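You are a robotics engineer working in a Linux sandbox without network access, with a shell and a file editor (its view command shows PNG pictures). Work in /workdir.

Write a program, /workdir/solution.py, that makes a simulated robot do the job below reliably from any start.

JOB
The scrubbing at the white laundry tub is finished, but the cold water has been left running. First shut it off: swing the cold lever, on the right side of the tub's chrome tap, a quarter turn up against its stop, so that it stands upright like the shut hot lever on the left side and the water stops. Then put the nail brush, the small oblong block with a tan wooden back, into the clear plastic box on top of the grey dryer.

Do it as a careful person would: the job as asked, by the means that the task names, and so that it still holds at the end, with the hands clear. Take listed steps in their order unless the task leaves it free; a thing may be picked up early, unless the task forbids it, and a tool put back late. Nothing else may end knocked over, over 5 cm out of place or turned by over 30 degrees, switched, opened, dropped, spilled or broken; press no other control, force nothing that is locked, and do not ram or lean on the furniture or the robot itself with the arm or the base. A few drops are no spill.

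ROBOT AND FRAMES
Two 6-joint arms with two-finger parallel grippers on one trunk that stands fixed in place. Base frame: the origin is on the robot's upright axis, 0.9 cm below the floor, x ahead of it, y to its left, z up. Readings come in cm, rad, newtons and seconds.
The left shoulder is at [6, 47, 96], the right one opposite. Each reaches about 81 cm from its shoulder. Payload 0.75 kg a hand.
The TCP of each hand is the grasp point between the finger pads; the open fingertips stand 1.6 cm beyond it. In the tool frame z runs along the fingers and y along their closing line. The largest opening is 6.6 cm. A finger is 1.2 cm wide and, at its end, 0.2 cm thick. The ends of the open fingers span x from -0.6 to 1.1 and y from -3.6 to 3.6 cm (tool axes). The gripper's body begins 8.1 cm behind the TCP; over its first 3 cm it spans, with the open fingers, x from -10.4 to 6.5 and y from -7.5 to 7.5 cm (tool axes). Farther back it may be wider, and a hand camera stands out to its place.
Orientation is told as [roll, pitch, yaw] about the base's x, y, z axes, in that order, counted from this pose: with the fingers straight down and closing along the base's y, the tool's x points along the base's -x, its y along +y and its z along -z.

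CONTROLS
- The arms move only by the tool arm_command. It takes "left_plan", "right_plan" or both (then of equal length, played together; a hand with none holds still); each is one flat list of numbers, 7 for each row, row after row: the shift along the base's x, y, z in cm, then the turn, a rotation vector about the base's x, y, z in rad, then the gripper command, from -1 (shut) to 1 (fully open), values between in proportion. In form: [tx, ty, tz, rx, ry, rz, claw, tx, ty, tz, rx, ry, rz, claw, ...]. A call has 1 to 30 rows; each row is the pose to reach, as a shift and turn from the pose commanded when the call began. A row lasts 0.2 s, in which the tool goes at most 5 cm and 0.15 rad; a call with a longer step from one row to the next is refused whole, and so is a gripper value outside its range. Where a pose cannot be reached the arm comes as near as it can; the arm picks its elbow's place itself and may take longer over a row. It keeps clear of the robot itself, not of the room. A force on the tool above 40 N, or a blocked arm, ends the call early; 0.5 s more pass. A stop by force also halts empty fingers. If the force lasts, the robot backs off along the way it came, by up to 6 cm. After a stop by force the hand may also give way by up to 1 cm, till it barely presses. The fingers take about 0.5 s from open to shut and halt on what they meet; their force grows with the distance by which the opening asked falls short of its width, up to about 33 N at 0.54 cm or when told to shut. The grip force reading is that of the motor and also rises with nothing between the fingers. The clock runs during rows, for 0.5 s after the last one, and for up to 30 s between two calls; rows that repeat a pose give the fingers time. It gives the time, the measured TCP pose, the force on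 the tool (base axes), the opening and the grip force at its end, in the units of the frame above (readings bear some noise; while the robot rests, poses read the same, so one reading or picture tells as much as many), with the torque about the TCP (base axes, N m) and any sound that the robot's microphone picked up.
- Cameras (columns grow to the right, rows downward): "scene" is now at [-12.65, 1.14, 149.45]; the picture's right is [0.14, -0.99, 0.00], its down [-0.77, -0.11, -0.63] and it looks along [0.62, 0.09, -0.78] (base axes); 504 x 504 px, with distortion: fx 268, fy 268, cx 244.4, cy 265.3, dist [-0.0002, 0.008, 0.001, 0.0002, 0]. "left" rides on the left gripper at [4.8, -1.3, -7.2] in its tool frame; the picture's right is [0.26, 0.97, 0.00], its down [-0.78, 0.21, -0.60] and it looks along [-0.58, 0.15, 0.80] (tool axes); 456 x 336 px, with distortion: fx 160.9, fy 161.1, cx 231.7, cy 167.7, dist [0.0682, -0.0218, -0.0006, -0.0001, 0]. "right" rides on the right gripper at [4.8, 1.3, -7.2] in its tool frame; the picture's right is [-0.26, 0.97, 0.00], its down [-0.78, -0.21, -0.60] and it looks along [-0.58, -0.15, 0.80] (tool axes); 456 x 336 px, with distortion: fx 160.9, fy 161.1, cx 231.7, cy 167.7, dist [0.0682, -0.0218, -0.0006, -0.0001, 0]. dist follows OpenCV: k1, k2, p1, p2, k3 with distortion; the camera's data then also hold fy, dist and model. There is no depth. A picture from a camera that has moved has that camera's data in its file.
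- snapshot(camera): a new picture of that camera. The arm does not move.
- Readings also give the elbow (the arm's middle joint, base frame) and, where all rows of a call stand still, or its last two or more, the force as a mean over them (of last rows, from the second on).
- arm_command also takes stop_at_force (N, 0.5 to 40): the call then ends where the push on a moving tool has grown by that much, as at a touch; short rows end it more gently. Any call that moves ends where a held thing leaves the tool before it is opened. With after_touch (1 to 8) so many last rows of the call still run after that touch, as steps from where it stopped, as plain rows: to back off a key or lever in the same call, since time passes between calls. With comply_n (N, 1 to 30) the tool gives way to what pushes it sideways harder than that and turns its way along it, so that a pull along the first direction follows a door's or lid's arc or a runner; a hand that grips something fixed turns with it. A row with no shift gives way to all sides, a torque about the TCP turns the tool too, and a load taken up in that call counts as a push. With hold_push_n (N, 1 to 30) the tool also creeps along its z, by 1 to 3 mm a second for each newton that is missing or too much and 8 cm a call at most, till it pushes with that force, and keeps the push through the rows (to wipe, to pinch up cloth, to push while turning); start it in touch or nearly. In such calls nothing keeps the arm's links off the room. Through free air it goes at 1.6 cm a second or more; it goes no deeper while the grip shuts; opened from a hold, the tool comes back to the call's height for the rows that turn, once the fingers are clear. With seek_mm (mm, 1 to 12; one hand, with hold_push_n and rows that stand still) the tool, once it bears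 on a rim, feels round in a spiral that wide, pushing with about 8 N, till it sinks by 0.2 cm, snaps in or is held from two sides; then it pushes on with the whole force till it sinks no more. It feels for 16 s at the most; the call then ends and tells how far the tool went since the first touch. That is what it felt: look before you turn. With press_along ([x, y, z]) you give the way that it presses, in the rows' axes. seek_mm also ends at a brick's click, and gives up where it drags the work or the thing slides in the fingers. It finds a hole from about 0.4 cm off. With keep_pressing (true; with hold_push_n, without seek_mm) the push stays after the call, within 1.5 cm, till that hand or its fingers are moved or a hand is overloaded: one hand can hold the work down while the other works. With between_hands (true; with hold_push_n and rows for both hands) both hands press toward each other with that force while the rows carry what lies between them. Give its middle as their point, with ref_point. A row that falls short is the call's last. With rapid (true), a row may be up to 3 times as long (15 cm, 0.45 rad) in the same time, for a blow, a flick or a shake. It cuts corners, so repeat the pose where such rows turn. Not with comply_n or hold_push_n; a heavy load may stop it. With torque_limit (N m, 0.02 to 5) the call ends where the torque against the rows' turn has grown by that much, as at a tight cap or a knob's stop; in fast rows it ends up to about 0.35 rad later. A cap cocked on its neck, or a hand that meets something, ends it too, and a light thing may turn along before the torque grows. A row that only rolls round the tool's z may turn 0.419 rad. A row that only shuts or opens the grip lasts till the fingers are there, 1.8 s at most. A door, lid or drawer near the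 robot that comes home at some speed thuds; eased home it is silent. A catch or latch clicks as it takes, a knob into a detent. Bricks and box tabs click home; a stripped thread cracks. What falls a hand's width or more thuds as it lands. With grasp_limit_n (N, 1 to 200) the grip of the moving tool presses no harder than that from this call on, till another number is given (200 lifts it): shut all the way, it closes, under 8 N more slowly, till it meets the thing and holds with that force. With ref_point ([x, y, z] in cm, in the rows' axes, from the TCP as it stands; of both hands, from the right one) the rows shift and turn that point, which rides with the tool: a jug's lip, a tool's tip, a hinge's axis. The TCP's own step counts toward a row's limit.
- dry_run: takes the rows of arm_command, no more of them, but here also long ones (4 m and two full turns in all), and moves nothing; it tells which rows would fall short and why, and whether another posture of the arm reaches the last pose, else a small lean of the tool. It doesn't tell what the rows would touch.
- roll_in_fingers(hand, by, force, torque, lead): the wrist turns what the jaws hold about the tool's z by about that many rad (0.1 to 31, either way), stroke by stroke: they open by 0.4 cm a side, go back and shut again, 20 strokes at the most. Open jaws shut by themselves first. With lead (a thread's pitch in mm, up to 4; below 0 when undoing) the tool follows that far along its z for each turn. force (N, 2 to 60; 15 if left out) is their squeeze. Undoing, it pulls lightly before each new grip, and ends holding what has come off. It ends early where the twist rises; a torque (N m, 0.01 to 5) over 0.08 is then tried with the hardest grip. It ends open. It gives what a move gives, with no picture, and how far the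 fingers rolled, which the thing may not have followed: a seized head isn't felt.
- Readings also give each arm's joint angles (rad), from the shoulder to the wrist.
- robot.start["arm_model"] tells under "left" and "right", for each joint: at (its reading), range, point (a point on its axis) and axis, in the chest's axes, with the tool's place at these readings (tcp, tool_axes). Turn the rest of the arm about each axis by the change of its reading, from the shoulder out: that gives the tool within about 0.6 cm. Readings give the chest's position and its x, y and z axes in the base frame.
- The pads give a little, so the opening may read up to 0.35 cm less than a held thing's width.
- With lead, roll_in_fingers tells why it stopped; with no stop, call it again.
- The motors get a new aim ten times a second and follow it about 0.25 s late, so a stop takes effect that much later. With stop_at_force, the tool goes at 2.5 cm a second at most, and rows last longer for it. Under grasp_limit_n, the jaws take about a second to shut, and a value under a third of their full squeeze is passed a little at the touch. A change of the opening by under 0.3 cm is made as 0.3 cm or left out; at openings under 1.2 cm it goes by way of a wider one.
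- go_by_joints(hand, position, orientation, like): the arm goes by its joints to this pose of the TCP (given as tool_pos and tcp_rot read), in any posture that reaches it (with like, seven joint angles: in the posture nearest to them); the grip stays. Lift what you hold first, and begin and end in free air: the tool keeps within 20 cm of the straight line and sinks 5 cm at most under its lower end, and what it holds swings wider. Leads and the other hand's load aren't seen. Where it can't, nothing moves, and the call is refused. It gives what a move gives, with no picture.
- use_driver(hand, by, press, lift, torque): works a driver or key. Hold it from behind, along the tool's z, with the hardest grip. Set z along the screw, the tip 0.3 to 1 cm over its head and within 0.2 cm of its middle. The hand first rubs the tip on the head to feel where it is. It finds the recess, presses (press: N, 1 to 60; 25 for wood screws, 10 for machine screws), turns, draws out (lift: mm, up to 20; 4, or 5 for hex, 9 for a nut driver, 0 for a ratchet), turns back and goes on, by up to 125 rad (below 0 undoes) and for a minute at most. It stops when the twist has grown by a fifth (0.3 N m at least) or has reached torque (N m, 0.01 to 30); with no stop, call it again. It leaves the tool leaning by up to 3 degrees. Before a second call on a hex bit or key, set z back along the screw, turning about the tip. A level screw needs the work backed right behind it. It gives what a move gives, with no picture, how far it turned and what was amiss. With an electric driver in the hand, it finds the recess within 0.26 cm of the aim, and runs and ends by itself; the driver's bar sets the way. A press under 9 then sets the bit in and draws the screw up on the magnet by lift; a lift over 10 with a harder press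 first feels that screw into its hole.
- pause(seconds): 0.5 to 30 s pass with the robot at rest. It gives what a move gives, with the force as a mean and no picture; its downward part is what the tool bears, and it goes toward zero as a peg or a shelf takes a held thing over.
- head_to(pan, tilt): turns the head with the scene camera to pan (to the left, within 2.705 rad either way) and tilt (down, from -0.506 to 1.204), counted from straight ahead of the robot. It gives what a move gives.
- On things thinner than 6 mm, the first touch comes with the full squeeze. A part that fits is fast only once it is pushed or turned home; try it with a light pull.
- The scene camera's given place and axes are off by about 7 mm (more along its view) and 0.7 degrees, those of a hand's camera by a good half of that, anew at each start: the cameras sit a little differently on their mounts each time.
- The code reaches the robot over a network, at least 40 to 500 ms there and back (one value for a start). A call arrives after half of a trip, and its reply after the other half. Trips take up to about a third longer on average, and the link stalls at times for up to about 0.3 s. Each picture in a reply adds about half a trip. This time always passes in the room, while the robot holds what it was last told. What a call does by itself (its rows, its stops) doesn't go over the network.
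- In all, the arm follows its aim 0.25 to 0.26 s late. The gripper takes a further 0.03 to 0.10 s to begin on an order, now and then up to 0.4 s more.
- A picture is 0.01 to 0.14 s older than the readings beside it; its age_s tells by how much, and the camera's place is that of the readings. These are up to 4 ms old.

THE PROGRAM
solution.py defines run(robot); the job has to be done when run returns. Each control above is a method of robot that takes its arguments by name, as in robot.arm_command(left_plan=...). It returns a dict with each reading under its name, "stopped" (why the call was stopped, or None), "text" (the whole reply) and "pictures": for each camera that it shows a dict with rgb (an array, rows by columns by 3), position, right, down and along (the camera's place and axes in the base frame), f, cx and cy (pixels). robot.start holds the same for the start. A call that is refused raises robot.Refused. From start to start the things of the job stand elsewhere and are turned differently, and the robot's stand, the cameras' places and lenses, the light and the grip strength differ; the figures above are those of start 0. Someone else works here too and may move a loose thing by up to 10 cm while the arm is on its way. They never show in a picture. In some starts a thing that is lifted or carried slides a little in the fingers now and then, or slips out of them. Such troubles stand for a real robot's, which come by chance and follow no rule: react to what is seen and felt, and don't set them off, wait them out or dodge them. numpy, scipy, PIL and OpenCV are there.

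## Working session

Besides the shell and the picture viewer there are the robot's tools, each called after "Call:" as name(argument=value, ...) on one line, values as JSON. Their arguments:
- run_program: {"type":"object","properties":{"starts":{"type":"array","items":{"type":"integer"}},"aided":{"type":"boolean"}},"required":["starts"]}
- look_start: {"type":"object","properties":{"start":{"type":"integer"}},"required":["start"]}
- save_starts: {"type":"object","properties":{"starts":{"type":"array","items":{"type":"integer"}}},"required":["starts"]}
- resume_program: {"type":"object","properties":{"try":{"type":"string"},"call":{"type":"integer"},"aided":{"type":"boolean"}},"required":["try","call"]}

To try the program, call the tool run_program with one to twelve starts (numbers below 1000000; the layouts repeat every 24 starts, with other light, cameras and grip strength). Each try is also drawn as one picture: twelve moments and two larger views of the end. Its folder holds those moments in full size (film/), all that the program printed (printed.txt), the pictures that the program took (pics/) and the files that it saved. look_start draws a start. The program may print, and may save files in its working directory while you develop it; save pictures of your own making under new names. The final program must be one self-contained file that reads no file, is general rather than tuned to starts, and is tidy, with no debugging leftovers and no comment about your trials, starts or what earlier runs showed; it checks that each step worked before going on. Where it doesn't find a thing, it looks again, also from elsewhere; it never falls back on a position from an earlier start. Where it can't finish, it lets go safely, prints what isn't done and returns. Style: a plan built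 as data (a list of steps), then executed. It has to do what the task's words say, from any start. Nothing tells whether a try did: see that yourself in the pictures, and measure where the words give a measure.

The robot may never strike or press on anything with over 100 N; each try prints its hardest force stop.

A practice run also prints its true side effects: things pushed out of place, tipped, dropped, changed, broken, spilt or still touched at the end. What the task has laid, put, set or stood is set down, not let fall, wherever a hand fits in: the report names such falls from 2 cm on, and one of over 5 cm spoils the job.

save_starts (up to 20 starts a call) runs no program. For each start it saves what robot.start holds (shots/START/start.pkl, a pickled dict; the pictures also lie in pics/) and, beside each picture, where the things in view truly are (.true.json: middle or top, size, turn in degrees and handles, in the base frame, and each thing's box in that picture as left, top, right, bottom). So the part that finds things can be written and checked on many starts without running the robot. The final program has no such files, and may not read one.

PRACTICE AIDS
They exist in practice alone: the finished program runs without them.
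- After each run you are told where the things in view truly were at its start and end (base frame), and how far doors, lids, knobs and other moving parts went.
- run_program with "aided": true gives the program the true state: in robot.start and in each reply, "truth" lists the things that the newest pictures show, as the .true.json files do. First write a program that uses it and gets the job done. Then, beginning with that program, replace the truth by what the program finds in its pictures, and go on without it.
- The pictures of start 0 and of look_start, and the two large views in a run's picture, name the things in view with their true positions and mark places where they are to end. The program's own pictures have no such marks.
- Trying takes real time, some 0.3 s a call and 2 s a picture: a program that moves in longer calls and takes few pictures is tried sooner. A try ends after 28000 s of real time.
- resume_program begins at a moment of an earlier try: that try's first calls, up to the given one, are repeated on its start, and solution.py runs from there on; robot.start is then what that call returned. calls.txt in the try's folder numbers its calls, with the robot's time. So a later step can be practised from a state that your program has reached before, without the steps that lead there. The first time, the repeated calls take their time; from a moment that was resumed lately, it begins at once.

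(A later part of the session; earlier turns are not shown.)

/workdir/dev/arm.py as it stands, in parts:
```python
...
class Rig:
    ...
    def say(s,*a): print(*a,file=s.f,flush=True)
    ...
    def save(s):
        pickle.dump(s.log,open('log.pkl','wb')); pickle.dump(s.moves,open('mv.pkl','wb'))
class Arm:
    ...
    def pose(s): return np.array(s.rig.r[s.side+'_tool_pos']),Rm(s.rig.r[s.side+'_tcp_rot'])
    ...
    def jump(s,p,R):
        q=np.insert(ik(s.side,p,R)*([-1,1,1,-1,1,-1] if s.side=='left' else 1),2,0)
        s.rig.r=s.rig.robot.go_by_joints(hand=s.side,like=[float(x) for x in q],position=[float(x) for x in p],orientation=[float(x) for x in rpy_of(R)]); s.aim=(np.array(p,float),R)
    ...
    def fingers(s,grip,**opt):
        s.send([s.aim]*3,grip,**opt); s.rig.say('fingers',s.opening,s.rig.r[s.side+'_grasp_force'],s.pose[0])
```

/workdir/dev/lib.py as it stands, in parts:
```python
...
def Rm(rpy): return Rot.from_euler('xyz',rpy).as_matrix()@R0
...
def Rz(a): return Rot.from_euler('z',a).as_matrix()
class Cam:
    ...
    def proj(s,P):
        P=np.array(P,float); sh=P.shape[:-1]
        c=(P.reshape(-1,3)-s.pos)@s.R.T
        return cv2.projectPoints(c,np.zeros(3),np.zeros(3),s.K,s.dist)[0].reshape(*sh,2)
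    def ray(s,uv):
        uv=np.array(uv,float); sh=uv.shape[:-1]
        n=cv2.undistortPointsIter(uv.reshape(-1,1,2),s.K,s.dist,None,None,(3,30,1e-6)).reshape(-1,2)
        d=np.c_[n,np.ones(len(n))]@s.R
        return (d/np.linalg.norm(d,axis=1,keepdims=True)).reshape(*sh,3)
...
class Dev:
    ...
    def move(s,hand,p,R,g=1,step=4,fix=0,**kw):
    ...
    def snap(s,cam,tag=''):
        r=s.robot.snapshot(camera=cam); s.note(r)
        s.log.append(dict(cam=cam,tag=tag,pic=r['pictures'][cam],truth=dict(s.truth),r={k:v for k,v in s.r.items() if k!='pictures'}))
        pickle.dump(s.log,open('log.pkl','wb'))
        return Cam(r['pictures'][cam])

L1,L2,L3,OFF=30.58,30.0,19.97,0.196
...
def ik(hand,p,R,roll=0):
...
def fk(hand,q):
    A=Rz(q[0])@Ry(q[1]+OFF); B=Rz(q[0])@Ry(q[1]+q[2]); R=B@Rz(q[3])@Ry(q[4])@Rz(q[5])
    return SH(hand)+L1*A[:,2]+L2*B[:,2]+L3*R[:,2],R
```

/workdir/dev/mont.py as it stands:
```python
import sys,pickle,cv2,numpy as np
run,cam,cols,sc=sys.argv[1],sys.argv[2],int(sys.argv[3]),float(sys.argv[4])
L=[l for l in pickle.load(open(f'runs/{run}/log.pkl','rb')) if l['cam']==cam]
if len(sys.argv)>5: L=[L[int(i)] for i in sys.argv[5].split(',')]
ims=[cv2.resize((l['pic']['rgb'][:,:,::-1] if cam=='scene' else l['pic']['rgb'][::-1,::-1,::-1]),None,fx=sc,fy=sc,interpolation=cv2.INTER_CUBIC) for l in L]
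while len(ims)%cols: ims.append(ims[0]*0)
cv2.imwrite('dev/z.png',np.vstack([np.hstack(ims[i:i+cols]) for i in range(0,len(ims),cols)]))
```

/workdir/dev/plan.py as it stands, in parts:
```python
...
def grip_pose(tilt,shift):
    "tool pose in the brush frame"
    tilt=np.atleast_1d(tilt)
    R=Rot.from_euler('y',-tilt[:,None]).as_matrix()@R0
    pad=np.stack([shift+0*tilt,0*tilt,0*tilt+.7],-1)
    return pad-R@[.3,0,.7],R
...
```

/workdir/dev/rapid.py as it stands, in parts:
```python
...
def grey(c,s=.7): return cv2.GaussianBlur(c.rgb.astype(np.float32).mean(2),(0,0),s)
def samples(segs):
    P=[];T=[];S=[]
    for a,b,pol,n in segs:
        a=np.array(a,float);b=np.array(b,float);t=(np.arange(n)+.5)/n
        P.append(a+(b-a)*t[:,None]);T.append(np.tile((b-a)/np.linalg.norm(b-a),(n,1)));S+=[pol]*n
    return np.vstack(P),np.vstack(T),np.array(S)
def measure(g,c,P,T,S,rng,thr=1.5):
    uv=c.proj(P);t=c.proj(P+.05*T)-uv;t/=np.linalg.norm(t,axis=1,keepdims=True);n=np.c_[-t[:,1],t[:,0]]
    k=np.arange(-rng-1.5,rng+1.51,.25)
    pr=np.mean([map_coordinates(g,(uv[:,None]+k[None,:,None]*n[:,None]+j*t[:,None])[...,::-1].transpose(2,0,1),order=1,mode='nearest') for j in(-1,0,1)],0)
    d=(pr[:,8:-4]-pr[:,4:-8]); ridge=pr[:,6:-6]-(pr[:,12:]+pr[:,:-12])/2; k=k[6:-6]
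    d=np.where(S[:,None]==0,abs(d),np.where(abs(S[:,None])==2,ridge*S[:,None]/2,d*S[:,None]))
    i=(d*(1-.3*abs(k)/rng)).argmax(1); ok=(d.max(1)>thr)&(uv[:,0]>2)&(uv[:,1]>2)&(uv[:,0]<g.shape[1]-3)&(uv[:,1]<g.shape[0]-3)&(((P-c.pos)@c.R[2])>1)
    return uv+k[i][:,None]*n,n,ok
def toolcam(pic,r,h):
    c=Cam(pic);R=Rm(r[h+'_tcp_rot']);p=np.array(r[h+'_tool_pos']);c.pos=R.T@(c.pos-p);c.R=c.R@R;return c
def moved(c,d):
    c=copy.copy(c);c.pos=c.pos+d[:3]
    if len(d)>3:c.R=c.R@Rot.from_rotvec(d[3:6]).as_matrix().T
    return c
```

```bash
cd /workdir; cat > dev/sh.sh <<'E'
sed -E "s/^([rl]) \[[^]]*\]/\1/; s/ t [0-9.]+$//; s/\(the readings.*//; s/np.float64//g; s/'size': \[[^]]*\], //g; s/'box': \[[^]]*\]//g; s/([0-9]\.[0-9]{2})[0-9]+/\1/g; s/'name': //g; s/ +/ /g"
E
for s in 1 2 4 10; do echo == $s; grep -E "tip|STOP" runs/009_start$s/dbg.txt | sh dev/sh.sh; done;  for s in 1 2; do echo == $s; sed -n '/wall/,$p' runs/009_start$s/dbg.txt | sh dev/sh.sh | head -11; done; python3 - <<'E'
import pickle,cv2,numpy as np
rows=[]
for s in (1,2,4,10):
    L=[l for l in pickle.load(open(f'runs/009_start{s}/log.pkl','rb')) if l['cam']=='left']
    rows.append(np.hstack([cv2.resize(L[i]['pic']['rgb'][::-1,::-1,::-1],None,fx=.8,fy=.8,interpolation=cv2.INTER_AREA) for i in (3,5,6,8)]))
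cv2.imwrite('dev/z.png',np.vstack(rows))
E
```

```text
== 1
 tip [-4.9 -1.91 2.22] ang 66 true 75.6 []
 tip [-3.52 -1.85 4.75] ang 37 true 71.7 []
 tip [-1.64 -1.73 5.56] ang 16 true 71.7 []
 tip [ 0.44 -1.67 5.52] ang -5 true 71.7 []
 tip [ 0.8 -1.83 5.51] ang -8 true 71.7 []
 tip [ 1.2 -2.11 5.5 ] ang -12 true 71.7 []
 tip [ 1.63 -2.28 5.45] ang -17 true 71.7 []
 tip [ 2.04 -2.48 5.45] ang -21 true 71.7 []
STOP stopped in row 5 (left hand): the held thing left the tool; the commanded pose is now the measured one
== 2
STOP stopped in row 3 (right hand): the force on the tool passed its limit at 40 N 
 tip [-5.59 -1.56 -2.27] ang 112 true 83.8 []
 tip [-3.44 -1.97 3.06] ang 48 true 44.6 []
 tip [-1.56 -0.68 7.36] ang 12 true 28.5 []
 tip [ 0.51 -0.41 8.04] ang -4 true 12.8 []
 tip [ 0.9 -0.34 8.06] ang -6 true 9.6 []
 tip [ 1.27 -0.32 8.13] ang -9 true 6.3 []
 tip [ 1.67 -0.29 8.17] ang -12 true 3.2 []
STOP stopped in row 2 (right hand): the force on the tool passed its limit at 40 N 
 tip [ 2.11 -0.17 8.16] ang -14 true -0.0 []
STOP stopped in row 5 (left hand): the held thing left the tool; the commanded pose is now the measured one
== 4
 tip [-4.93 -2.21 1.55] ang 73 true 62.5 []
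 tip [-3.62 -2.15 3.78] ang 44 true 39.5 []
 tip [-1.86 -1.83 5.15] ang 20 true 19.2 []
 tip [ 0.03 -1.14 5.99] ang 0 true 4.9 []
 tip [ 0.34 -1. 6.06] ang -3 true 2.2 []
 tip [ 0.56 -0.86 6.09] ang -5 true 0.0 []
 tip [ 0.77 -0.58 6.06] ang -7 true -0.0 []
STOP stopped in row 2 (right hand): the force on the tool passed its limit at 45 N 
 tip [0.86 0.12 6.1 ] ang -8 true -0.0 []
STOP stopped in row 4 (left hand): the force on the tool passed its limit at 40 N 
== 10
 tip [-5.07 -1.79 1.44] ang 74 true 61.6 []
 tip [-3.81 -1.76 3.7 ] ang 46 true 42.6 []
 tip [-1.91 -1.5 5.32] ang 20 true 23.9 []
 tip [ 0.27 -1.04 6.12] ang -2 true 8.3 []
 tip [ 0.63 -0.91 6.14] ang -6 true 5.9 []
 tip [ 0.97 -0.74 6.11] ang -9 true 3.0 []
 tip [ 1.26 -0.65 6.12] ang -12 true -0.0 []
STOP stopped in row 2 (right hand): the force on the tool passed its limit at 47 N 
 tip [ 1.34 -0.2 6.09] ang -12 true -0.0 []
== 1
[-0.44 0.72 0.01 -0.01 -0.44 0.23 0.55 1.05] {'wall': (1.11), 'hand': (0.13), 'reach': (57.98), 'drop': (1.78)}
l err [-0.05 0.03 -0.04] e [ 1 3 16 13 -3 -6] F [-18.6, 7.4, -7.3] op 6.61
l err [-0.08 -0.13 -0.02] e [-1 2 -1 8 4 -3] F [4.3, -0.7, 7.3] op 6.61
l err [-0.02 -0.05 -0.01] e [-2 4 -4 10 7 -7] F [3.4, -1.3, 7.0] op 6.61
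l err [ 0.14 0.11 -0.05] e [ 1 5 16 1 2 2] F [-16.7, 8.6, 2.1] op 6.61
fingers 3.5 33.1 [54.09 17.22 87.33]
STOP stopped in row 5 (left hand): the held thing left the tool; the commanded pose is now the measured one
l err [-0.05 -0.02 0.05] e [0 0 0 0 0 0] F [-2.4, 0.2, -1.6] op 0.0
l err [0.08 0.08 1.09] e [ -6 -10 19 17 -15 -7] F [-35.2, 10.8, -5.7] op 0.0
l err [ 0.08 0.12 -0.97] e [ -6 3 -4 22 -1 -18] F [11.4, -4.3, 4.6] op 0.0
[-0.2 0.26 -0. -0.04 -0.43 0.3 ] {'wall': (1.32), 'hand': (0.07), 'reach': (57.95), 'drop': (1.78)}
== 2
[-0. 0.07 0.04 0.01 0. -0. 0.11 -0.23] {'wall': (2.09), 'hand': (0.84), 'reach': (57.14), 'drop': (0.06)}
l err [ 0.4 0.44 -0.22] e [20 -2 30 -9 -7 17] F [-9.6, 13.2, -6.7] op 6.61
l err [-0.32 0.2 -0.4 ] e [17 0 5 -9 -2 18] F [2.6, -2.0, 6.8] op 6.61
l err [ 0.6 0.42 -0.05] e [14 3 3 -9 -2 29] F [0.7, -2.2, 6.8] op 6.61
l err [ 0.11 0.13 -0.1 ] e [19 4 7 -4 -6 19] F [2.3, -2.1, 6.6] op 6.61
fingers 3.51 33.0 [30.49 16.33 88.68]
STOP stopped in row 5 (left hand): the held thing left the tool; the commanded pose is now the measured one
l err [ 0. -0.39 0.18] e [0 0 0 0 0 0] F [1.0, -1.4, 1.4] op 0.0
l err [-0.57 -1.08 0.96] e [ 2 75 -140 -18 77 -12] F [-7.0, 6.2, -0.7] op 0.0
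l err [-0.13 -0.26 0.95] e [ 2 69 -55 -20 37 -5] F [27.2, -28.1, 8.1] op 0.0
[-0. 0.12 0.05 0.02 0. -0. ] {'wall': (2.09), 'hand': (0.85), 'reach': (57.10), 'drop': (0.09)}
```

View /workdir/dev/z.png

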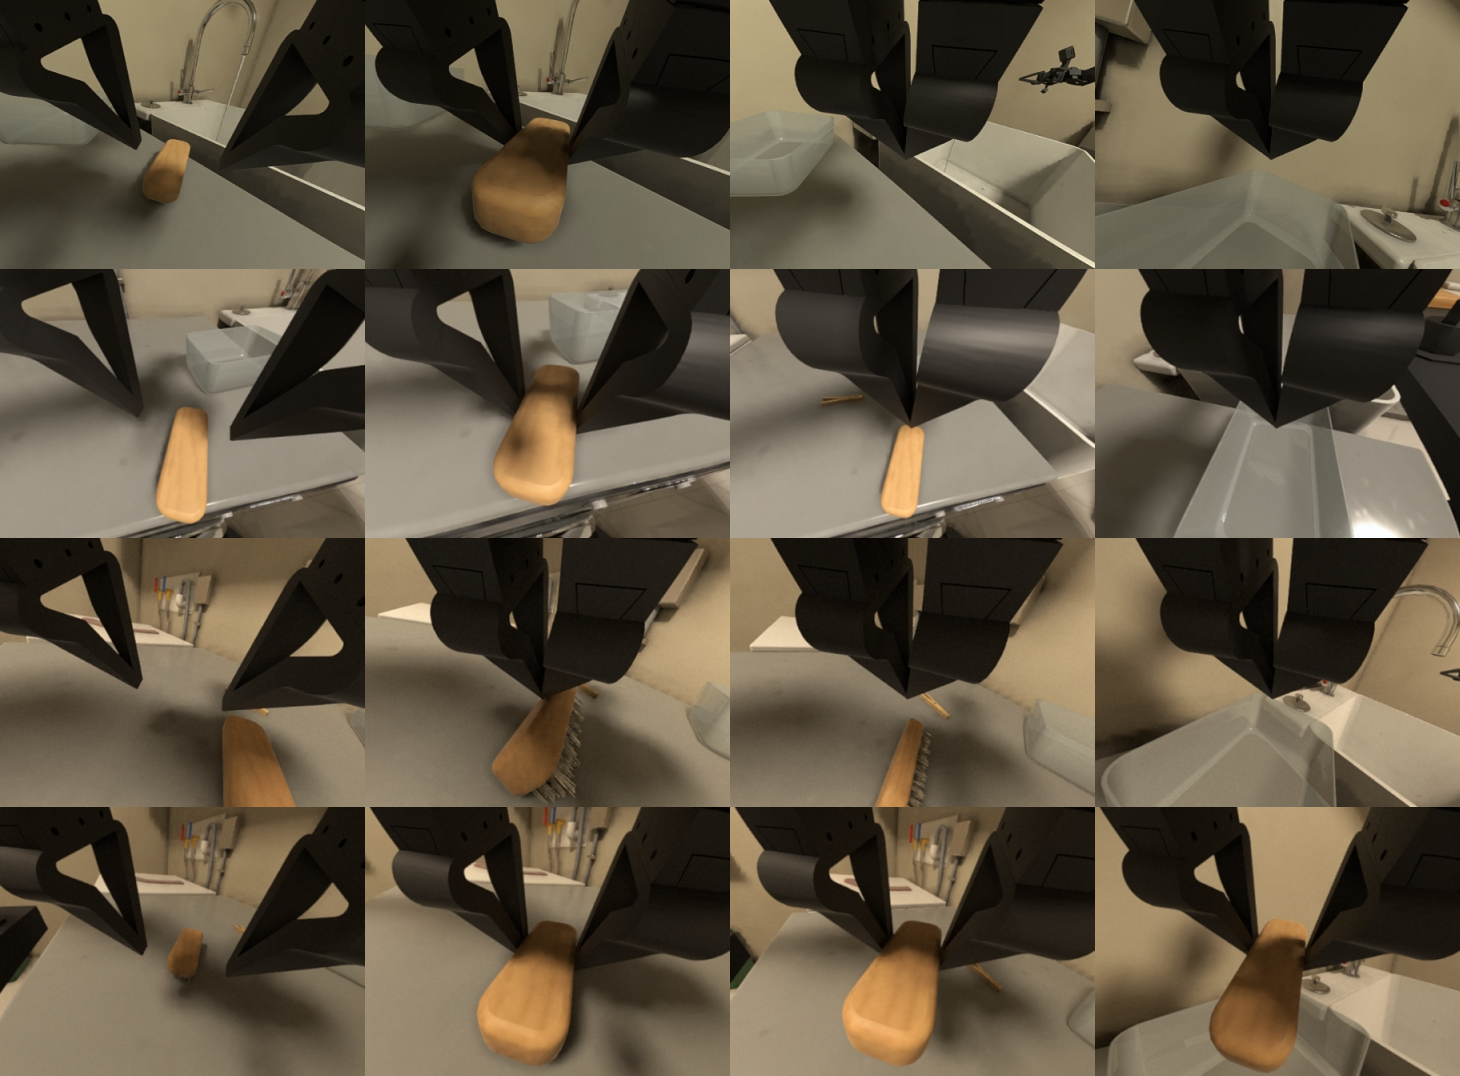

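```bash
cd /workdir; cat > dev/cap.py <<'E'
import sys; sys.path.insert(0,'dev')
from rapid import *
def fmodel(op):
    segs=[];y=op/2
    for s in(-1,1): segs+=[((-1.55,s*(y+.41),-2.4),(-.11,s*y,1.6),-s,10),((-.11,s*y,1.6),(.86,s*y,1.6),-s,4),((.86,s*(y+.29),1.6),(1.6,s*(y+1.79),-2.0),-s,10)]
    return samples(segs)
def mount(l,h):
    c=toolcam(l['pic'],l['r'],h);g=grey(c);x=np.zeros(3);m=fmodel(l['r'][h+'_opening'])
    for rng in(16,10,6,3,2):
        uv,n,ok=measure(g,moved(c,x),*m,rng,3)
        x=least_squares(lambda x:((moved(c,x).proj(m[0])-uv)*n).sum(1)*ok,x,loss='soft_l1',f_scale=.5).x
    return x
def blue(c):
    f=cv2.GaussianBlur(c.rgb.astype(np.float32),(0,0),.7); f=f/ (f.reshape(-1,3).mean(0)/f.mean())
    b=f[...,2]-f[...,0]; 
    v,u=np.unravel_index(cv2.GaussianBlur(b,(0,0),1.2).argmax(),b.shape)
    n,lab=cv2.connectedComponents((b>.45*b[v,u]).astype(np.uint8)); m=lab==lab[v,u]; vv,uu=np.nonzero(m); w=b[m]
    return np.array([uu@w,vv@w])/w.sum(),b[v,u],m.sum()
if __name__=='__main__':
  for run in sys.argv[1:]:
    L=[l for l in pickle.load(open(f'runs/{run}/log.pkl','rb')) if l['cam']=='right']
    mt=mount(L[1],'right'); print(run,'mount',mt,mount(L[0],'right'))
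    t=L[1]['truth']['cold tap'];P=np.array(t['pivot']);Y=Rz(t['axis'][0])
    V=[]
    for l in L:
        if l['tag'] in('tap','before','under','after'):
            c=toolcam(l['pic'],l['r'],'right'); uv,pk,ar=blue(c); c.pos+=mt
            R=Rm(l['r']['right_tcp_rot'])
            if pk>25: V.append((np.array(l['r']['right_tool_pos']),R@c.pos,R@c.ray(uv),l['tag'],round(pk),int(ar)))
    def res(x,V):
        D=Rot.from_rotvec(x[3:]).as_matrix(); return np.array([np.cross(x[:3]-p-D@o,D@d) for p,o,d,*_ in V])
    for name,W in(('tap',[v for v in V if v[3]=='tap']),('all',V)):
        x=least_squares(lambda x:np.r_[res(x,W).ravel(),x[3:]/.06*.1],np.r_[P,0,0,0]).x
        print(' ',name,Y.T@(x[:3]-P),np.degrees(x[3:]),np.linalg.norm(res(x,V),axis=1))
    print('  ',[v[3][0]+str(v[4:]) for v in V])
E
python3 dev/cap.py 007_start{0,2,4} 009_start{1,2,4,10}; python3 dev/mont.py 009_start1 right 4 .8 2,3,4,5,7,8,9,10
```

```text
007_start0 mount [ 0.24 -0.25  0.32] [ 0.25 -0.23  0.37]
  tap [-11.35  -1.65   2.83] [-13.91  -8.83  29.07] [0.67 0.78 1.64 0.49 0.74 4.25 1.51]
  all [-7.61  0.32  3.53] [-11.75 -15.3   19.01] [1.92 1.06 1.11 0.91 1.41 1.12 1.24]
   ['t(48, 10)', 't(94, 33)', 't(105, 30)', 't(42, 32)', 't(58, 66)', 'a(116, 55)', 'a(80, 30)']
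007_start2 mount [0.1  0.03 0.06] [0.05 0.04 0.11]
  tap [-12.6   -3.09   3.2 ] [-12.15  -9.75  34.12] [0.74 0.75 1.82 0.53 0.98 4.53 1.77]
  all [-11.65  -3.23   4.07] [-9.27 -6.12 22.33] [1.89 0.16 1.68 1.45 1.67 1.64 1.66]
   ['t(32, 30)', 't(80, 35)', 't(81, 25)', 't(55, 59)', 't(51, 83)', 'a(76, 468)', 'a(81, 33)']
007_start4 mount [ 0.17 -0.15  0.33] [ 0.16 -0.17  0.33]
  tap [-2.84  0.31  1.17] [-17.15  -5.8    1.09] [0.09 0.63 1.09 0.44 0.19 1.49 0.25]
  all [-2.35  0.97  1.96] [-17.36 -11.31   2.92] [0.42 1.01 0.74 0.52 0.52 0.83 0.2 ]
   ['t(46, 12)', 't(99, 36)', 't(102, 32)', 't(51, 41)', 't(62, 59)', 'a(118, 47)', 'a(100, 26)']
009_start1 mount [ 0.11 -0.2   0.58] [ 0.14 -0.21  0.57]
  tap [-1.08 -1.38  0.08] [ 3.89  1.41 -3.85] [ 0.02  0.06  0.05  0.06  0.06  8.54  0.08 18.64]
  all [ -4.82 -20.11   5.97] [ -78.43 -103.9    35.54] [2.11 1.78 2.75 1.21 2.09 0.4  1.67 1.38]
   ['t(54, 104)', 't(60, 219)', 't(55, 249)', 't(58, 149)', 't(50, 78)', 'u(37, 12)', 'a(59, 160)', 'a(25, 242)']
009_start2 mount [ 0.01 -0.05  0.07] [0.05 0.04 0.11]
  tap [ 0.18 -4.01  0.34] [-0.76  0.1   1.87] [0.03 0.05 0.04 0.02 0.03 0.11 1.22 6.14]
  all [-1.18 -4.54  2.72] [ -5.67 -18.03   3.81] [0.78 1.63 1.87 0.63 0.09 1.26 0.68 2.74]
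   ['t(60, 57)', 't(58, 141)', 't(50, 151)', 't(57, 99)', 't(57, 62)', 'b(27, 25)', 'a(78, 30)', 'a(67, 12)']
009_start4 mount [ 0.15 -0.15  0.36] [ 0.16 -0.17  0.33]
  tap [-0.95 -3.61  0.64] [-1.55  1.6   1.59] [0.03 0.06 0.07 0.08 0.07 8.92 1.36 5.99]
  all [-9.01 -7.16  0.32] [-16.89  13.14  22.42] [2.69 2.   2.71 1.8  0.32 4.04 2.68 3.4 ]
   ['t(59, 71)', 't(54, 162)', 't(49, 161)', 't(57, 101)', 't(49, 61)', 'u(42, 11)', 'a(90, 16)', 'a(105, 26)']
009_start10 mount [-0.61  0.16  0.51] [-0.55  0.27  0.5 ]
  tap [-0.27 -3.91  0.46] [-3.68 -0.14  2.24] [0.03 0.04 0.03 0.05 0.02 9.37 1.33 6.3 ]
  all [-8.52 -6.79  0.38] [-17.36  10.97  25.82] [2.77 2.02 2.97 1.73 0.14 4.09 2.84 3.61]
   ['t(50, 66)', 't(57, 148)', 't(57, 179)', 't(54, 112)', 't(62, 61)', 'u(41, 11)', 'a(102, 34)', 'a(87, 19)']
```

View /workdir/dev/z.png

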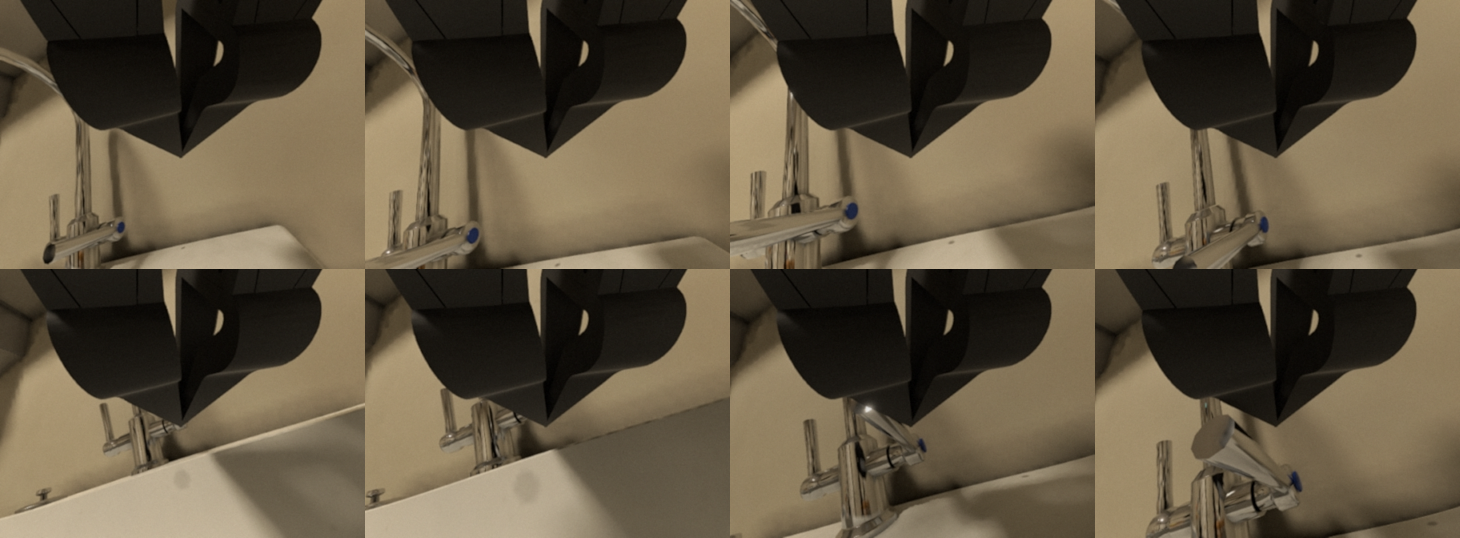

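```bash
cd /workdir; sed -n '6,13p' runs/009_start2/dbg.txt | sh dev/sh.sh; sed -n '/wall/,$p' runs/009_start10/dbg.txt | sh dev/sh.sh | tail -n +7; cat > dev/t.py <<'E'
import sys; sys.path.insert(0,'dev')
from rapid import *
import glob
def jac(h,q):
    p,R=fk(h,q);J=np.zeros((6,6))
    for i in range(6):
        d=np.zeros(6);d[i]=1e-5;p2,R2=fk(h,q+d);J[:3,i]=(p2-p)/1e-5/100;J[3:,i]=Rot.from_matrix(R2@R.T).as_rotvec()/1e-5
    return J
for s in (0,1):
    D=[]
    for h,(p,R),r in pickle.load(open(f'runs/006_start{s}/mv.pkl','rb')):
        q=ik(h,p,R);qm=ik(h,r[h+'_tool_pos'],Rm(r[h+'_tcp_rot']));D.append((jac(h,qm),qm-q,np.r_[r[h+'_wrist_force'],r[h+'_torque']],qm))
    def res(x):
        o=[]
        for J,e,F,q in D:
            W=np.diag([1,1,1,x[7],x[7],x[7]]);Jw=W@J
            r=L1*np.sin(q[1]+OFF)+L2*np.sin(q[1]+q[2])
            tau=x[:6]*(e-[0,x[8]*r+x[11],x[9],0,x[10],0])
            o.append((W@np.linalg.solve(Jw@Jw.T+x[6]**2*np.eye(6),Jw@tau)-F)*[1,1,1,10,10,10])
        return np.ravel(o)
    r=least_squares(res,[40,250,150,10,30,10,.03,.3,.0005,.005,0,0],x_scale='jac',loss='soft_l1');print(r.x[:8],r.x[8:]*1000,r.fun.std())
E
python3 dev/t.py; python3 - <<'E'
import cv2,glob,numpy as np,pickle
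L=[l for l in pickle.load(open('runs/009_start1/log.pkl','rb'))]
for l in L[-12:-6]: print(l['cam'],l['tag'],l['r']['clock'],l['truth']['nail brush']['centre'],l['truth']['nail brush']['tilt'])
ims=[]
for s in (10,1,2):
    for l in pickle.load(open(f'runs/009_start{s}/log.pkl','rb')):
        if l['cam']=='scene' and l['tag'] in('dryer','overbox'):
            import sys; sys.path.insert(0,'dev'); from lib import Cam
            u,v=Cam(l['pic']).proj(np.array(l['truth']['food tub']['centre'])+[0,0,4])
            ims.append(cv2.resize(cv2.convertScaleAbs(cv2.getRectSubPix(l['pic']['rgb'],(100,80),(u,v)),alpha=1.5)[:,:,::-1],None,fx=4.5,fy=4.5,interpolation=cv2.INTER_CUBIC))
cv2.imwrite('dev/z.png',np.vstack([np.hstack(ims[::2]),np.hstack(ims[1::2])]))
E
```

```text
r err [ 0.07 -0.11 0.08] e [ 3 51 -3 0 6 -2] F [19.4, -4.2, -6.5] op 0.0
r err [-0.02 -0.09 0.17] e [ -5 8 -4 -15 2 11] F [-5.7, -0.9, 4.4] op 0.0
r err [-0.19 -0.27 -0.37] e [ -9 7 21 -11 3 2] F [-23.8, 0.5, 3.8] op 0.0
r err [-0.05 -0.28 -0.43] e [-12 12 26 -3 6 -2] F [-25.6, -0.8, 3.8] op 0.0
r err [-0.04 -0.26 -0.44] e [-16 62 26 -10 4 4] F [-6.0, -4.4, -13.7] op 0.0
STOP stopped in row 3 (right hand): the force on the tool passed its limit at 40 N 
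r err [-0.57 0.14 -4.67] e [0 0 0 0 0 0] F [-4.2, 1.1, 1.4] op 0.0
 tip [-5.59 -1.56 -2.27] ang 112 true 83.8 []
fingers 3.5 32.8 [44.65 30.72 87.11]
l err [-0.34 -0.57 0.07] e [ 16 40 16 -22 -18 23] F [0.6, -1.1, -8.4] op 3.5
l err [-0.19 -0.43 -0.7 ] e [ 1 86 -137 30 87 -37] F [-21.9, 8.0, -3.9] op 3.5
l err [-0.25 -0.36 -0.67] e [ 1 101 -83 23 63 -23] F [37.2, -13.7, -0.1] op 3.5
[-0.66 0. -0. 0.09 -0.47 0.58] {'wall': (0.47), 'hand': (0.21), 'reach': (57.79), 'drop': (1.98)}
l err [ 0. -0.09 0.22] e [ 1 80 -44 28 44 -26] F [32.1, -11.8, -2.6] op 3.5
l err [ 0.19 -0. 0.48] e [ 3 32 -56 36 50 -32] F [4.8, -1.7, 8.2] op 3.5
{'nail brush', 'centre': [70.4, 16.9, 88.5], 'yaw': -52.0, 'tilt': 37, 'foot_top_z': [84.1, 92.8]} {'food tub', 'centre': [70.1, 16.3, 87.1], 'yaw': -175.0, 'tilt': 0, 'foot_top_z': [84.1, 90.1]}
fingers 4.59 0.0 [70.54 16.43 90.44]
{'nail brush', 'centre': [71.2, 16.2, 86.2], 'yaw': -52.0, 'tilt': 0, 'foot_top_z': [84.5, 87.9]}
l err [0.32 0.5 0.06] e [ 4 38 -41 20 38 -15] F [-27.4, 11.3, -3.7] op 4.59
l err [ 0.2 -0.39 -0.36] e [-4 35 11 -2 1 0] F [3.4, -0.9, -7.7] op 4.59
[ 73.61 217.57 605.56  43.55 379.62  52.31   0.    -0.  ] [ 0.19  6.61 -1.44  6.95] 3.3424249551898377
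[ 33.47 154.04 595.52 123.82 159.09  54.47   0.    -0.  ] [-0.21  5.79 -1.97 21.97] 3.4496052569611857
left atbrush 55.3 [53.5, 18.0, 85.9] 0
left held 56.9 [53.8, 18.1, 86.0] 0
left held 59.1 [44.4, 0.9, 2.3] 144
scene lifted 59.1 [44.4, 0.9, 2.3] 144
left overbox 62.8 [44.4, 0.9, 2.3] 144
left overbox 64.4 [44.4, 0.9, 2.3] 144
```

View /workdir/dev/z.png

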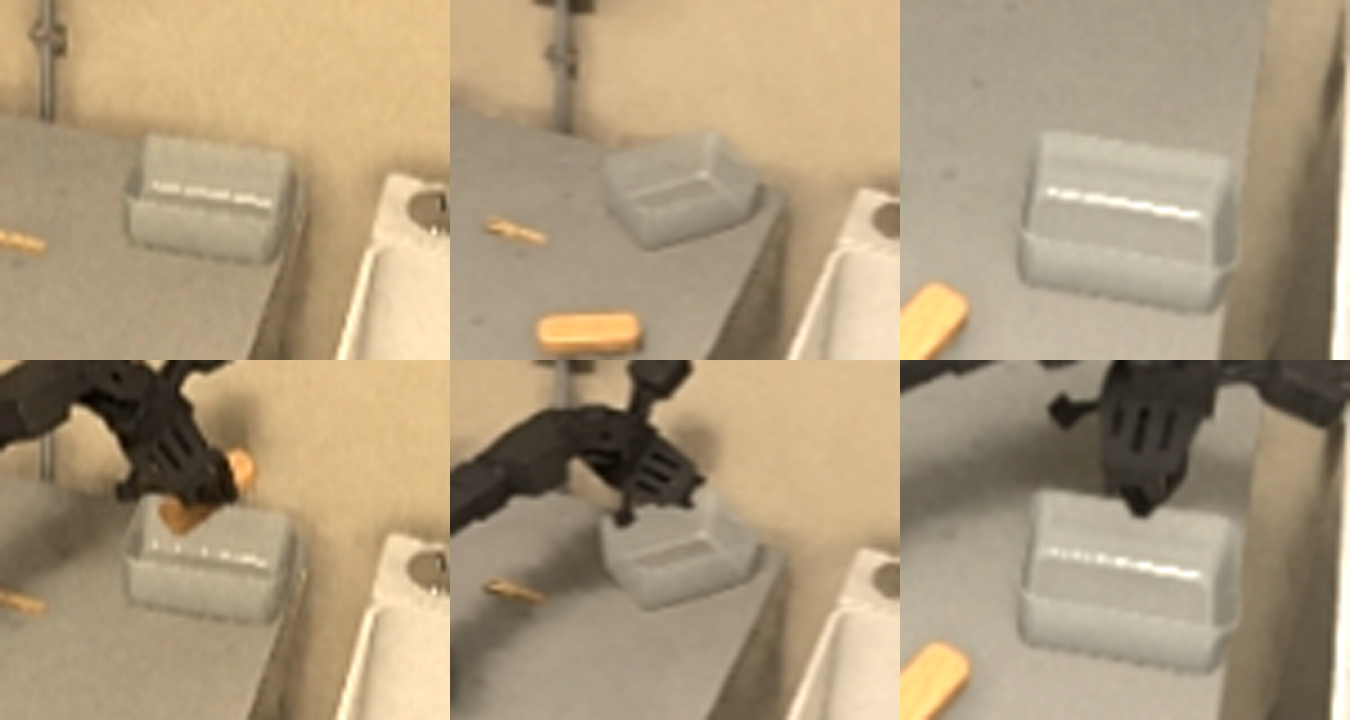

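```bash
cd /workdir; for s in 1 2 4 10; do grep -E "^\[-?[0-9.]+, " runs/009_start$s/dbg.txt | tr '\n' ' '; echo; done
cat > solution.py <<'E'
import sys; sys.path.insert(0,'/workdir/dev')
from plan import *
def run(robot):
    G=Rig(robot)
    try: job(robot,G)
    finally: G.save()
def job(robot,G):
    Lf=Arm(G,'left'); up=np.array([0,0,1.])
    Lf.jump([22,66,113],Rm([0,0,.6]))
    robot.head_to(pan=0.35,tilt=0.75); G.snap('scene','dryer')
    for tilt,deep,force in ((0,.9,200),(0,.4,200),(0,0,200),(0,-.4,200),(.55,.9,200),(.55,.4,200),(0,0,15),(0,-.4,15)):
        gp,gR=grip_pose(tilt,0)
        t=G.truth['nail brush']; c=np.array(t['centre']); y=np.radians(t['yaw']); h=np.arctan2(*(c-SH('left'))[1::-1])
        if np.cos(y-h)<0: y+=np.pi
        g,Rg=c+Rz(y)@gp[0]-deep*up,Rz(y)@gR[0]
        if c[2]<80: break
        Lf.jump(g+7*up,Rg); Lf.move(g+5*up,Rg,grip=1); G.snap('left','brush')
        if np.linalg.norm(c-G.truth['nail brush']['centre'])>.5: continue
        Lf.move(g,Rg,step=1); Lf.fingers(-1,grasp_limit_n=force); G.snap('left','held'); o=Lf.opening
        a=Rg.T@(G.truth['nail brush']['centre']-Lf.pose[0])
        ok=Lf.move(g+9*up,Rg,step=2); G.snap('left','held')
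        G.say('TEST',tilt,deep,force,o,Lf.opening,a,Rg.T@(G.truth['nail brush']['centre']-Lf.pose[0]),G.truth['nail brush']['tilt'],ok)
        if ok: Lf.move(g+.2*up,Rg,step=1.5)
        Lf.fingers(1); Lf.move(g+7*up,Rg); G.snap('left','brush')
E
```

```text
[-20.6, -2.2, 3.6] [-21.2, -2.0, 4.4] [-21.0, -2.6, 3.8] [-20.8, -2.2, 3.8] 
[-29.9, 3.9, 5.0] [-30.5, 5.1, 6.5] [-28.2, 4.4, 7.5] [-11.2, 0.6, 1.0] 
[-27.4, -5.6, 3.8] [-28.5, -5.0, 3.3] [-35.2, -6.7, 4.3] [7.8, 2.5, 0.9] 
[-26.8, -1.2, 4.1] [-28.2, -0.8, 6.3] [-31.9, -0.3, 5.9] [7.6, 0.9, -0.4] 
```

Call:
run_program(starts=[2,3,15], aided=true)

```text
start 2: the program ran to its end; ended at 151 s after 99 calls; force stops 0; side effects: none; picture: runs/010_start2/film.png
truly, at the start (base frame, cm): cold tap middle [79.7, -44.3, 91.9], turned to 85.0 degrees (shut 0.0, open 85.0); nail brush middle [30.4, 16.2, 87.4], turned 160.0 degrees; food tub middle [45.1, 4.8, 88.7], turned -173.0 degrees; clothes peg middle [44.7, 26.0, 86.1], turned -89.0 degrees; tumble dryer water tank middle [32.7, 45.2, 77.5], slid to 0.0 (shut 0.0, open 20.0); tumble dryer program dial middle [24.7, 26.7, 78.4], turned to 0.0 degrees (shut 0.0, open 315.0)
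truly, at the end (base frame, cm): cold tap middle [79.7, -44.3, 91.9], turned to 85.0 degrees (shut 0.0, open 85.0); nail brush middle [30.2, 16.2, 87.4], turned 128.0 degrees; food tub middle [45.1, 4.8, 88.7], turned -173.0 degrees; clothes peg middle [44.7, 26.0, 86.1], turned -89.0 degrees; tumble dryer program dial middle [24.7, 26.7, 78.4], turned to 0.0 degrees (shut 0.0, open 315.0); tumble dryer water tank middle [32.7, 45.2, 77.5], slid to 0.0 (shut 0.0, open 20.0)
truly, parts that move: cold tap turns from 0 (shut) to 85 (open) degrees: 85 at the start, 85 to 85 on the way, 85 at the end; tumble dryer water tank slides from 0 (shut) to 200 (open) mm: 0 at the start, 0 to 0 on the way, 0 at the end; tumble dryer program dial turns from 0 (shut) to 315 (open) degrees: 0 at the start, 0 to 0 on the way, 0 at the end; washing machine program dial turns from 0 (shut) to 315 (open) degrees: 0 at the start, 0 to 0 on the way, 0 at the end; tumble dryer power button slides from 0 (shut) to 2 (open) mm: -0 at the start, -0 to -0 on the way, -0 at the end; tumble dryer start button slides from 0 (shut) to 2 (open) mm: -0 at the start, -0 to -0 on the way, -0 at the end; tumble dryer door turns from 0 (shut) to 130 (open) degrees: 0 at the start, 0 to 0 on the way, 0 at the end

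start 3: the program ran to its end; ended at 151 s after 99 calls; force stops 0; side effects: none; picture: runs/010_start3/film.png
truly, at the start (base frame, cm): cold tap middle [75.9, -39.9, 90.4], turned to 85.0 degrees (shut 0.0, open 85.0); nail brush middle [36.8, 36.8, 85.9], turned 175.0 degrees; food tub middle [56.0, 23.8, 87.2], turned -32.0 degrees
truly, at the end (base frame, cm): cold tap middle [75.9, -39.9, 90.4], turned to 85.0 degrees (shut 0.0, open 85.0); nail brush middle [36.4, 37.6, 85.9], turned -179.0 degrees; food tub middle [56.0, 23.8, 87.2], turned -32.0 degrees; tumble dryer program dial middle [31.1, 38.0, 76.9], turned to 0.0 degrees (shut 0.0, open 315.0); clothes peg middle [51.8, 43.3, 84.7], turned -97.0 degrees; tumble dryer power button middle [30.0, 22.5, 75.3], slid to -0.0 (shut 0.0, open 0.2); tumble dryer water tank middle [41.5, 55.2, 76.1], slid to 0.0 (shut 0.0, open 20.0)
truly, parts that move: cold tap turns from 0 (shut) to 85 (open) degrees: 85 at the start, 85 to 85 on the way, 85 at the end; tumble dryer water tank slides from 0 (shut) to 200 (open) mm: 0 at the start, 0 to 0 on the way, 0 at the end; tumble dryer program dial turns from 0 (shut) to 315 (open) degrees: 0 at the start, 0 to 0 on the way, 0 at the end; tumble dryer power button slides from 0 (shut) to 2 (open) mm: -0 at the start, -0 to -0 on the way, -0 at the end; tumble dryer door turns from 0 (shut) to 130 (open) degrees: 0 at the start, 0 to 0 on the way, 0 at the end

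start 15: the program ran to its end; ended at 108 s after 99 calls; force stops 0; side effects: none; picture: runs/010_start15/film.png
truly, at the start (base frame, cm): cold tap middle [77.7, -30.8, 91.5], turned to 85.0 degrees (shut 0.0, open 85.0); nail brush middle [33.4, 34.7, 86.9], turned 80.0 degrees; food tub middle [55.5, 29.8, 88.2], turned 66.0 degrees
truly, at the end (base frame, cm): cold tap middle [77.7, -30.8, 91.5], turned to 85.0 degrees (shut 0.0, open 85.0); nail brush middle [33.5, 35.3, 86.9], turned 83.0 degrees; food tub middle [55.5, 29.8, 88.2], turned 66.0 degrees; tumble dryer program dial middle [30.4, 45.6, 77.9], turned to 0.0 degrees (shut 0.0, open 315.0); clothes peg middle [50.5, 46.6, 85.7], turned -95.0 degrees; tumble dryer water tank middle [40.2, 63.1, 77.1], slid to 0.0 (shut 0.0, open 20.0)
truly, parts that move: cold tap turns from 0 (shut) to 85 (open) degrees: 85 at the start, 85 to 85 on the way, 85 at the end; tumble dryer water tank slides from 0 (shut) to 200 (open) mm: 0 at the start, 0 to 0 on the way, 0 at the end; tumble dryer program dial turns from 0 (shut) to 315 (open) degrees: 0 at the start, 0 to 0 on the way, 0 at the end; tumble dryer door turns from 0 (shut) to 130 (open) degrees: 0 at the start, 0 to 0 on the way, 0 at the end
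```

```bash
cd /workdir; for s in 2 3 15; do grep -E "TEST|STOP" runs/010_start$s/dbg.txt | cut -c1-110; echo; done; python3 - <<'E'
import pickle,cv2,numpy as np
rows=[]
for s in (2,3,15):
    L=[l for l in pickle.load(open(f'runs/010_start{s}/log.pkl','rb')) if l['tag']=='held']
    rows.append(np.hstack([L[i]['pic']['rgb'][::-1,::-1,::-1][90:,100:360] for i in (0,1,4,6,8)]))
cv2.imwrite('dev/z.png',np.vstack(rows))
E
```

```text
TEST 0 0.9 200 3.28 3.28 [ 0.27 -0.05  0.3 ] [0.29 0.01 0.35] 2 True
TEST 0 0.4 200 3.49 3.49 [ 0.32 -0.08  0.96] [0.29 0.   0.95] 0 True
TEST 0 0 200 3.51 3.51 [ 0.28 -0.08  1.22] [ 0.31 -0.06  1.23] 0 True
TEST 0 -0.4 200 3.53 3.51 [ 0.1  -0.07  1.76] [ 0.18 -0.04  1.76] 0 True
TEST 0.55 0.9 200 3.44 3.38 [ 0.17 -0.15  0.34] [ 0.15 -0.06  0.2 ] 3 True
TEST 0.55 0.4 200 3.53 3.51 [ 0.65 -0.09  0.9 ] [ 0.69 -0.05  0.87] 1 True
TEST 0 0 15 3.56 3.55 [ 0.34 -0.08  1.32] [0.34 0.04 1.31] 0 True
TEST 0 -0.4 15 3.55 3.55 [ 0.41 -0.09  1.81] [ 0.49 -0.02  1.77] 0 True

TEST 0 0.9 200 3.26 3.26 [0.15 0.04 0.28] [ 0.21 -0.08  0.22] 0 True
TEST 0 0.4 200 3.54 3.5 [ 0.21 -0.03  0.98] [ 0.22 -0.05  0.89] 0 True
TEST 0 0 200 3.5 3.5 [ 0.35 -0.03  1.38] [ 0.33 -0.07  1.34] 1 True
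TEST 0 -0.4 200 3.5 3.5 [ 0.49 -0.02  1.77] [0.5  0.   1.75] 0 True
TEST 0.55 0.9 200 3.4 3.4 [0.18 0.2  0.43] [0.16 0.1  0.42] 0 True
TEST 0.55 0.4 200 3.5 3.5 [0.36 0.17 0.9 ] [0.39 0.11 0.86] 0 True
TEST 0 0 15 3.54 3.54 [0.24 0.02 1.27] [ 0.22 -0.08  1.23] 0 True
TEST 0 -0.4 15 3.54 3.54 [ 0.19 -0.06  1.61] [ 0.2  -0.05  1.64] 1 True

TEST 0 0.9 200 3.29 3.29 [ 0.37 -0.02  0.26] [0.37 0.01 0.28] 0 True
TEST 0 0.4 200 3.53 3.53 [ 0.32 -0.    0.65] [0.3  0.01 0.66] 0 True
TEST 0 0 200 3.53 3.53 [0.39 0.09 1.31] [ 0.28 -0.01  1.28] 0 True
TEST 0 -0.4 200 3.53 3.53 [ 0.25 -0.03  1.47] [0.25 0.04 1.39] 0 True
TEST 0.55 0.9 200 3.5 3.5 [0.24 0.17 0.41] [0.24 0.02 0.36] 1 True
TEST 0.55 0.4 200 3.5 3.5 [0.36 0.08 0.67] [0.3  0.05 0.64] 0 True
TEST 0 0 15 3.53 3.53 [ 0.21 -0.02  1.08] [ 0.18 -0.03  1.14] 1 True
TEST 0 -0.4 15 3.53 3.53 [0.29 0.01 1.4 ] [ 0.27 -0.06  1.42] 0 True
```

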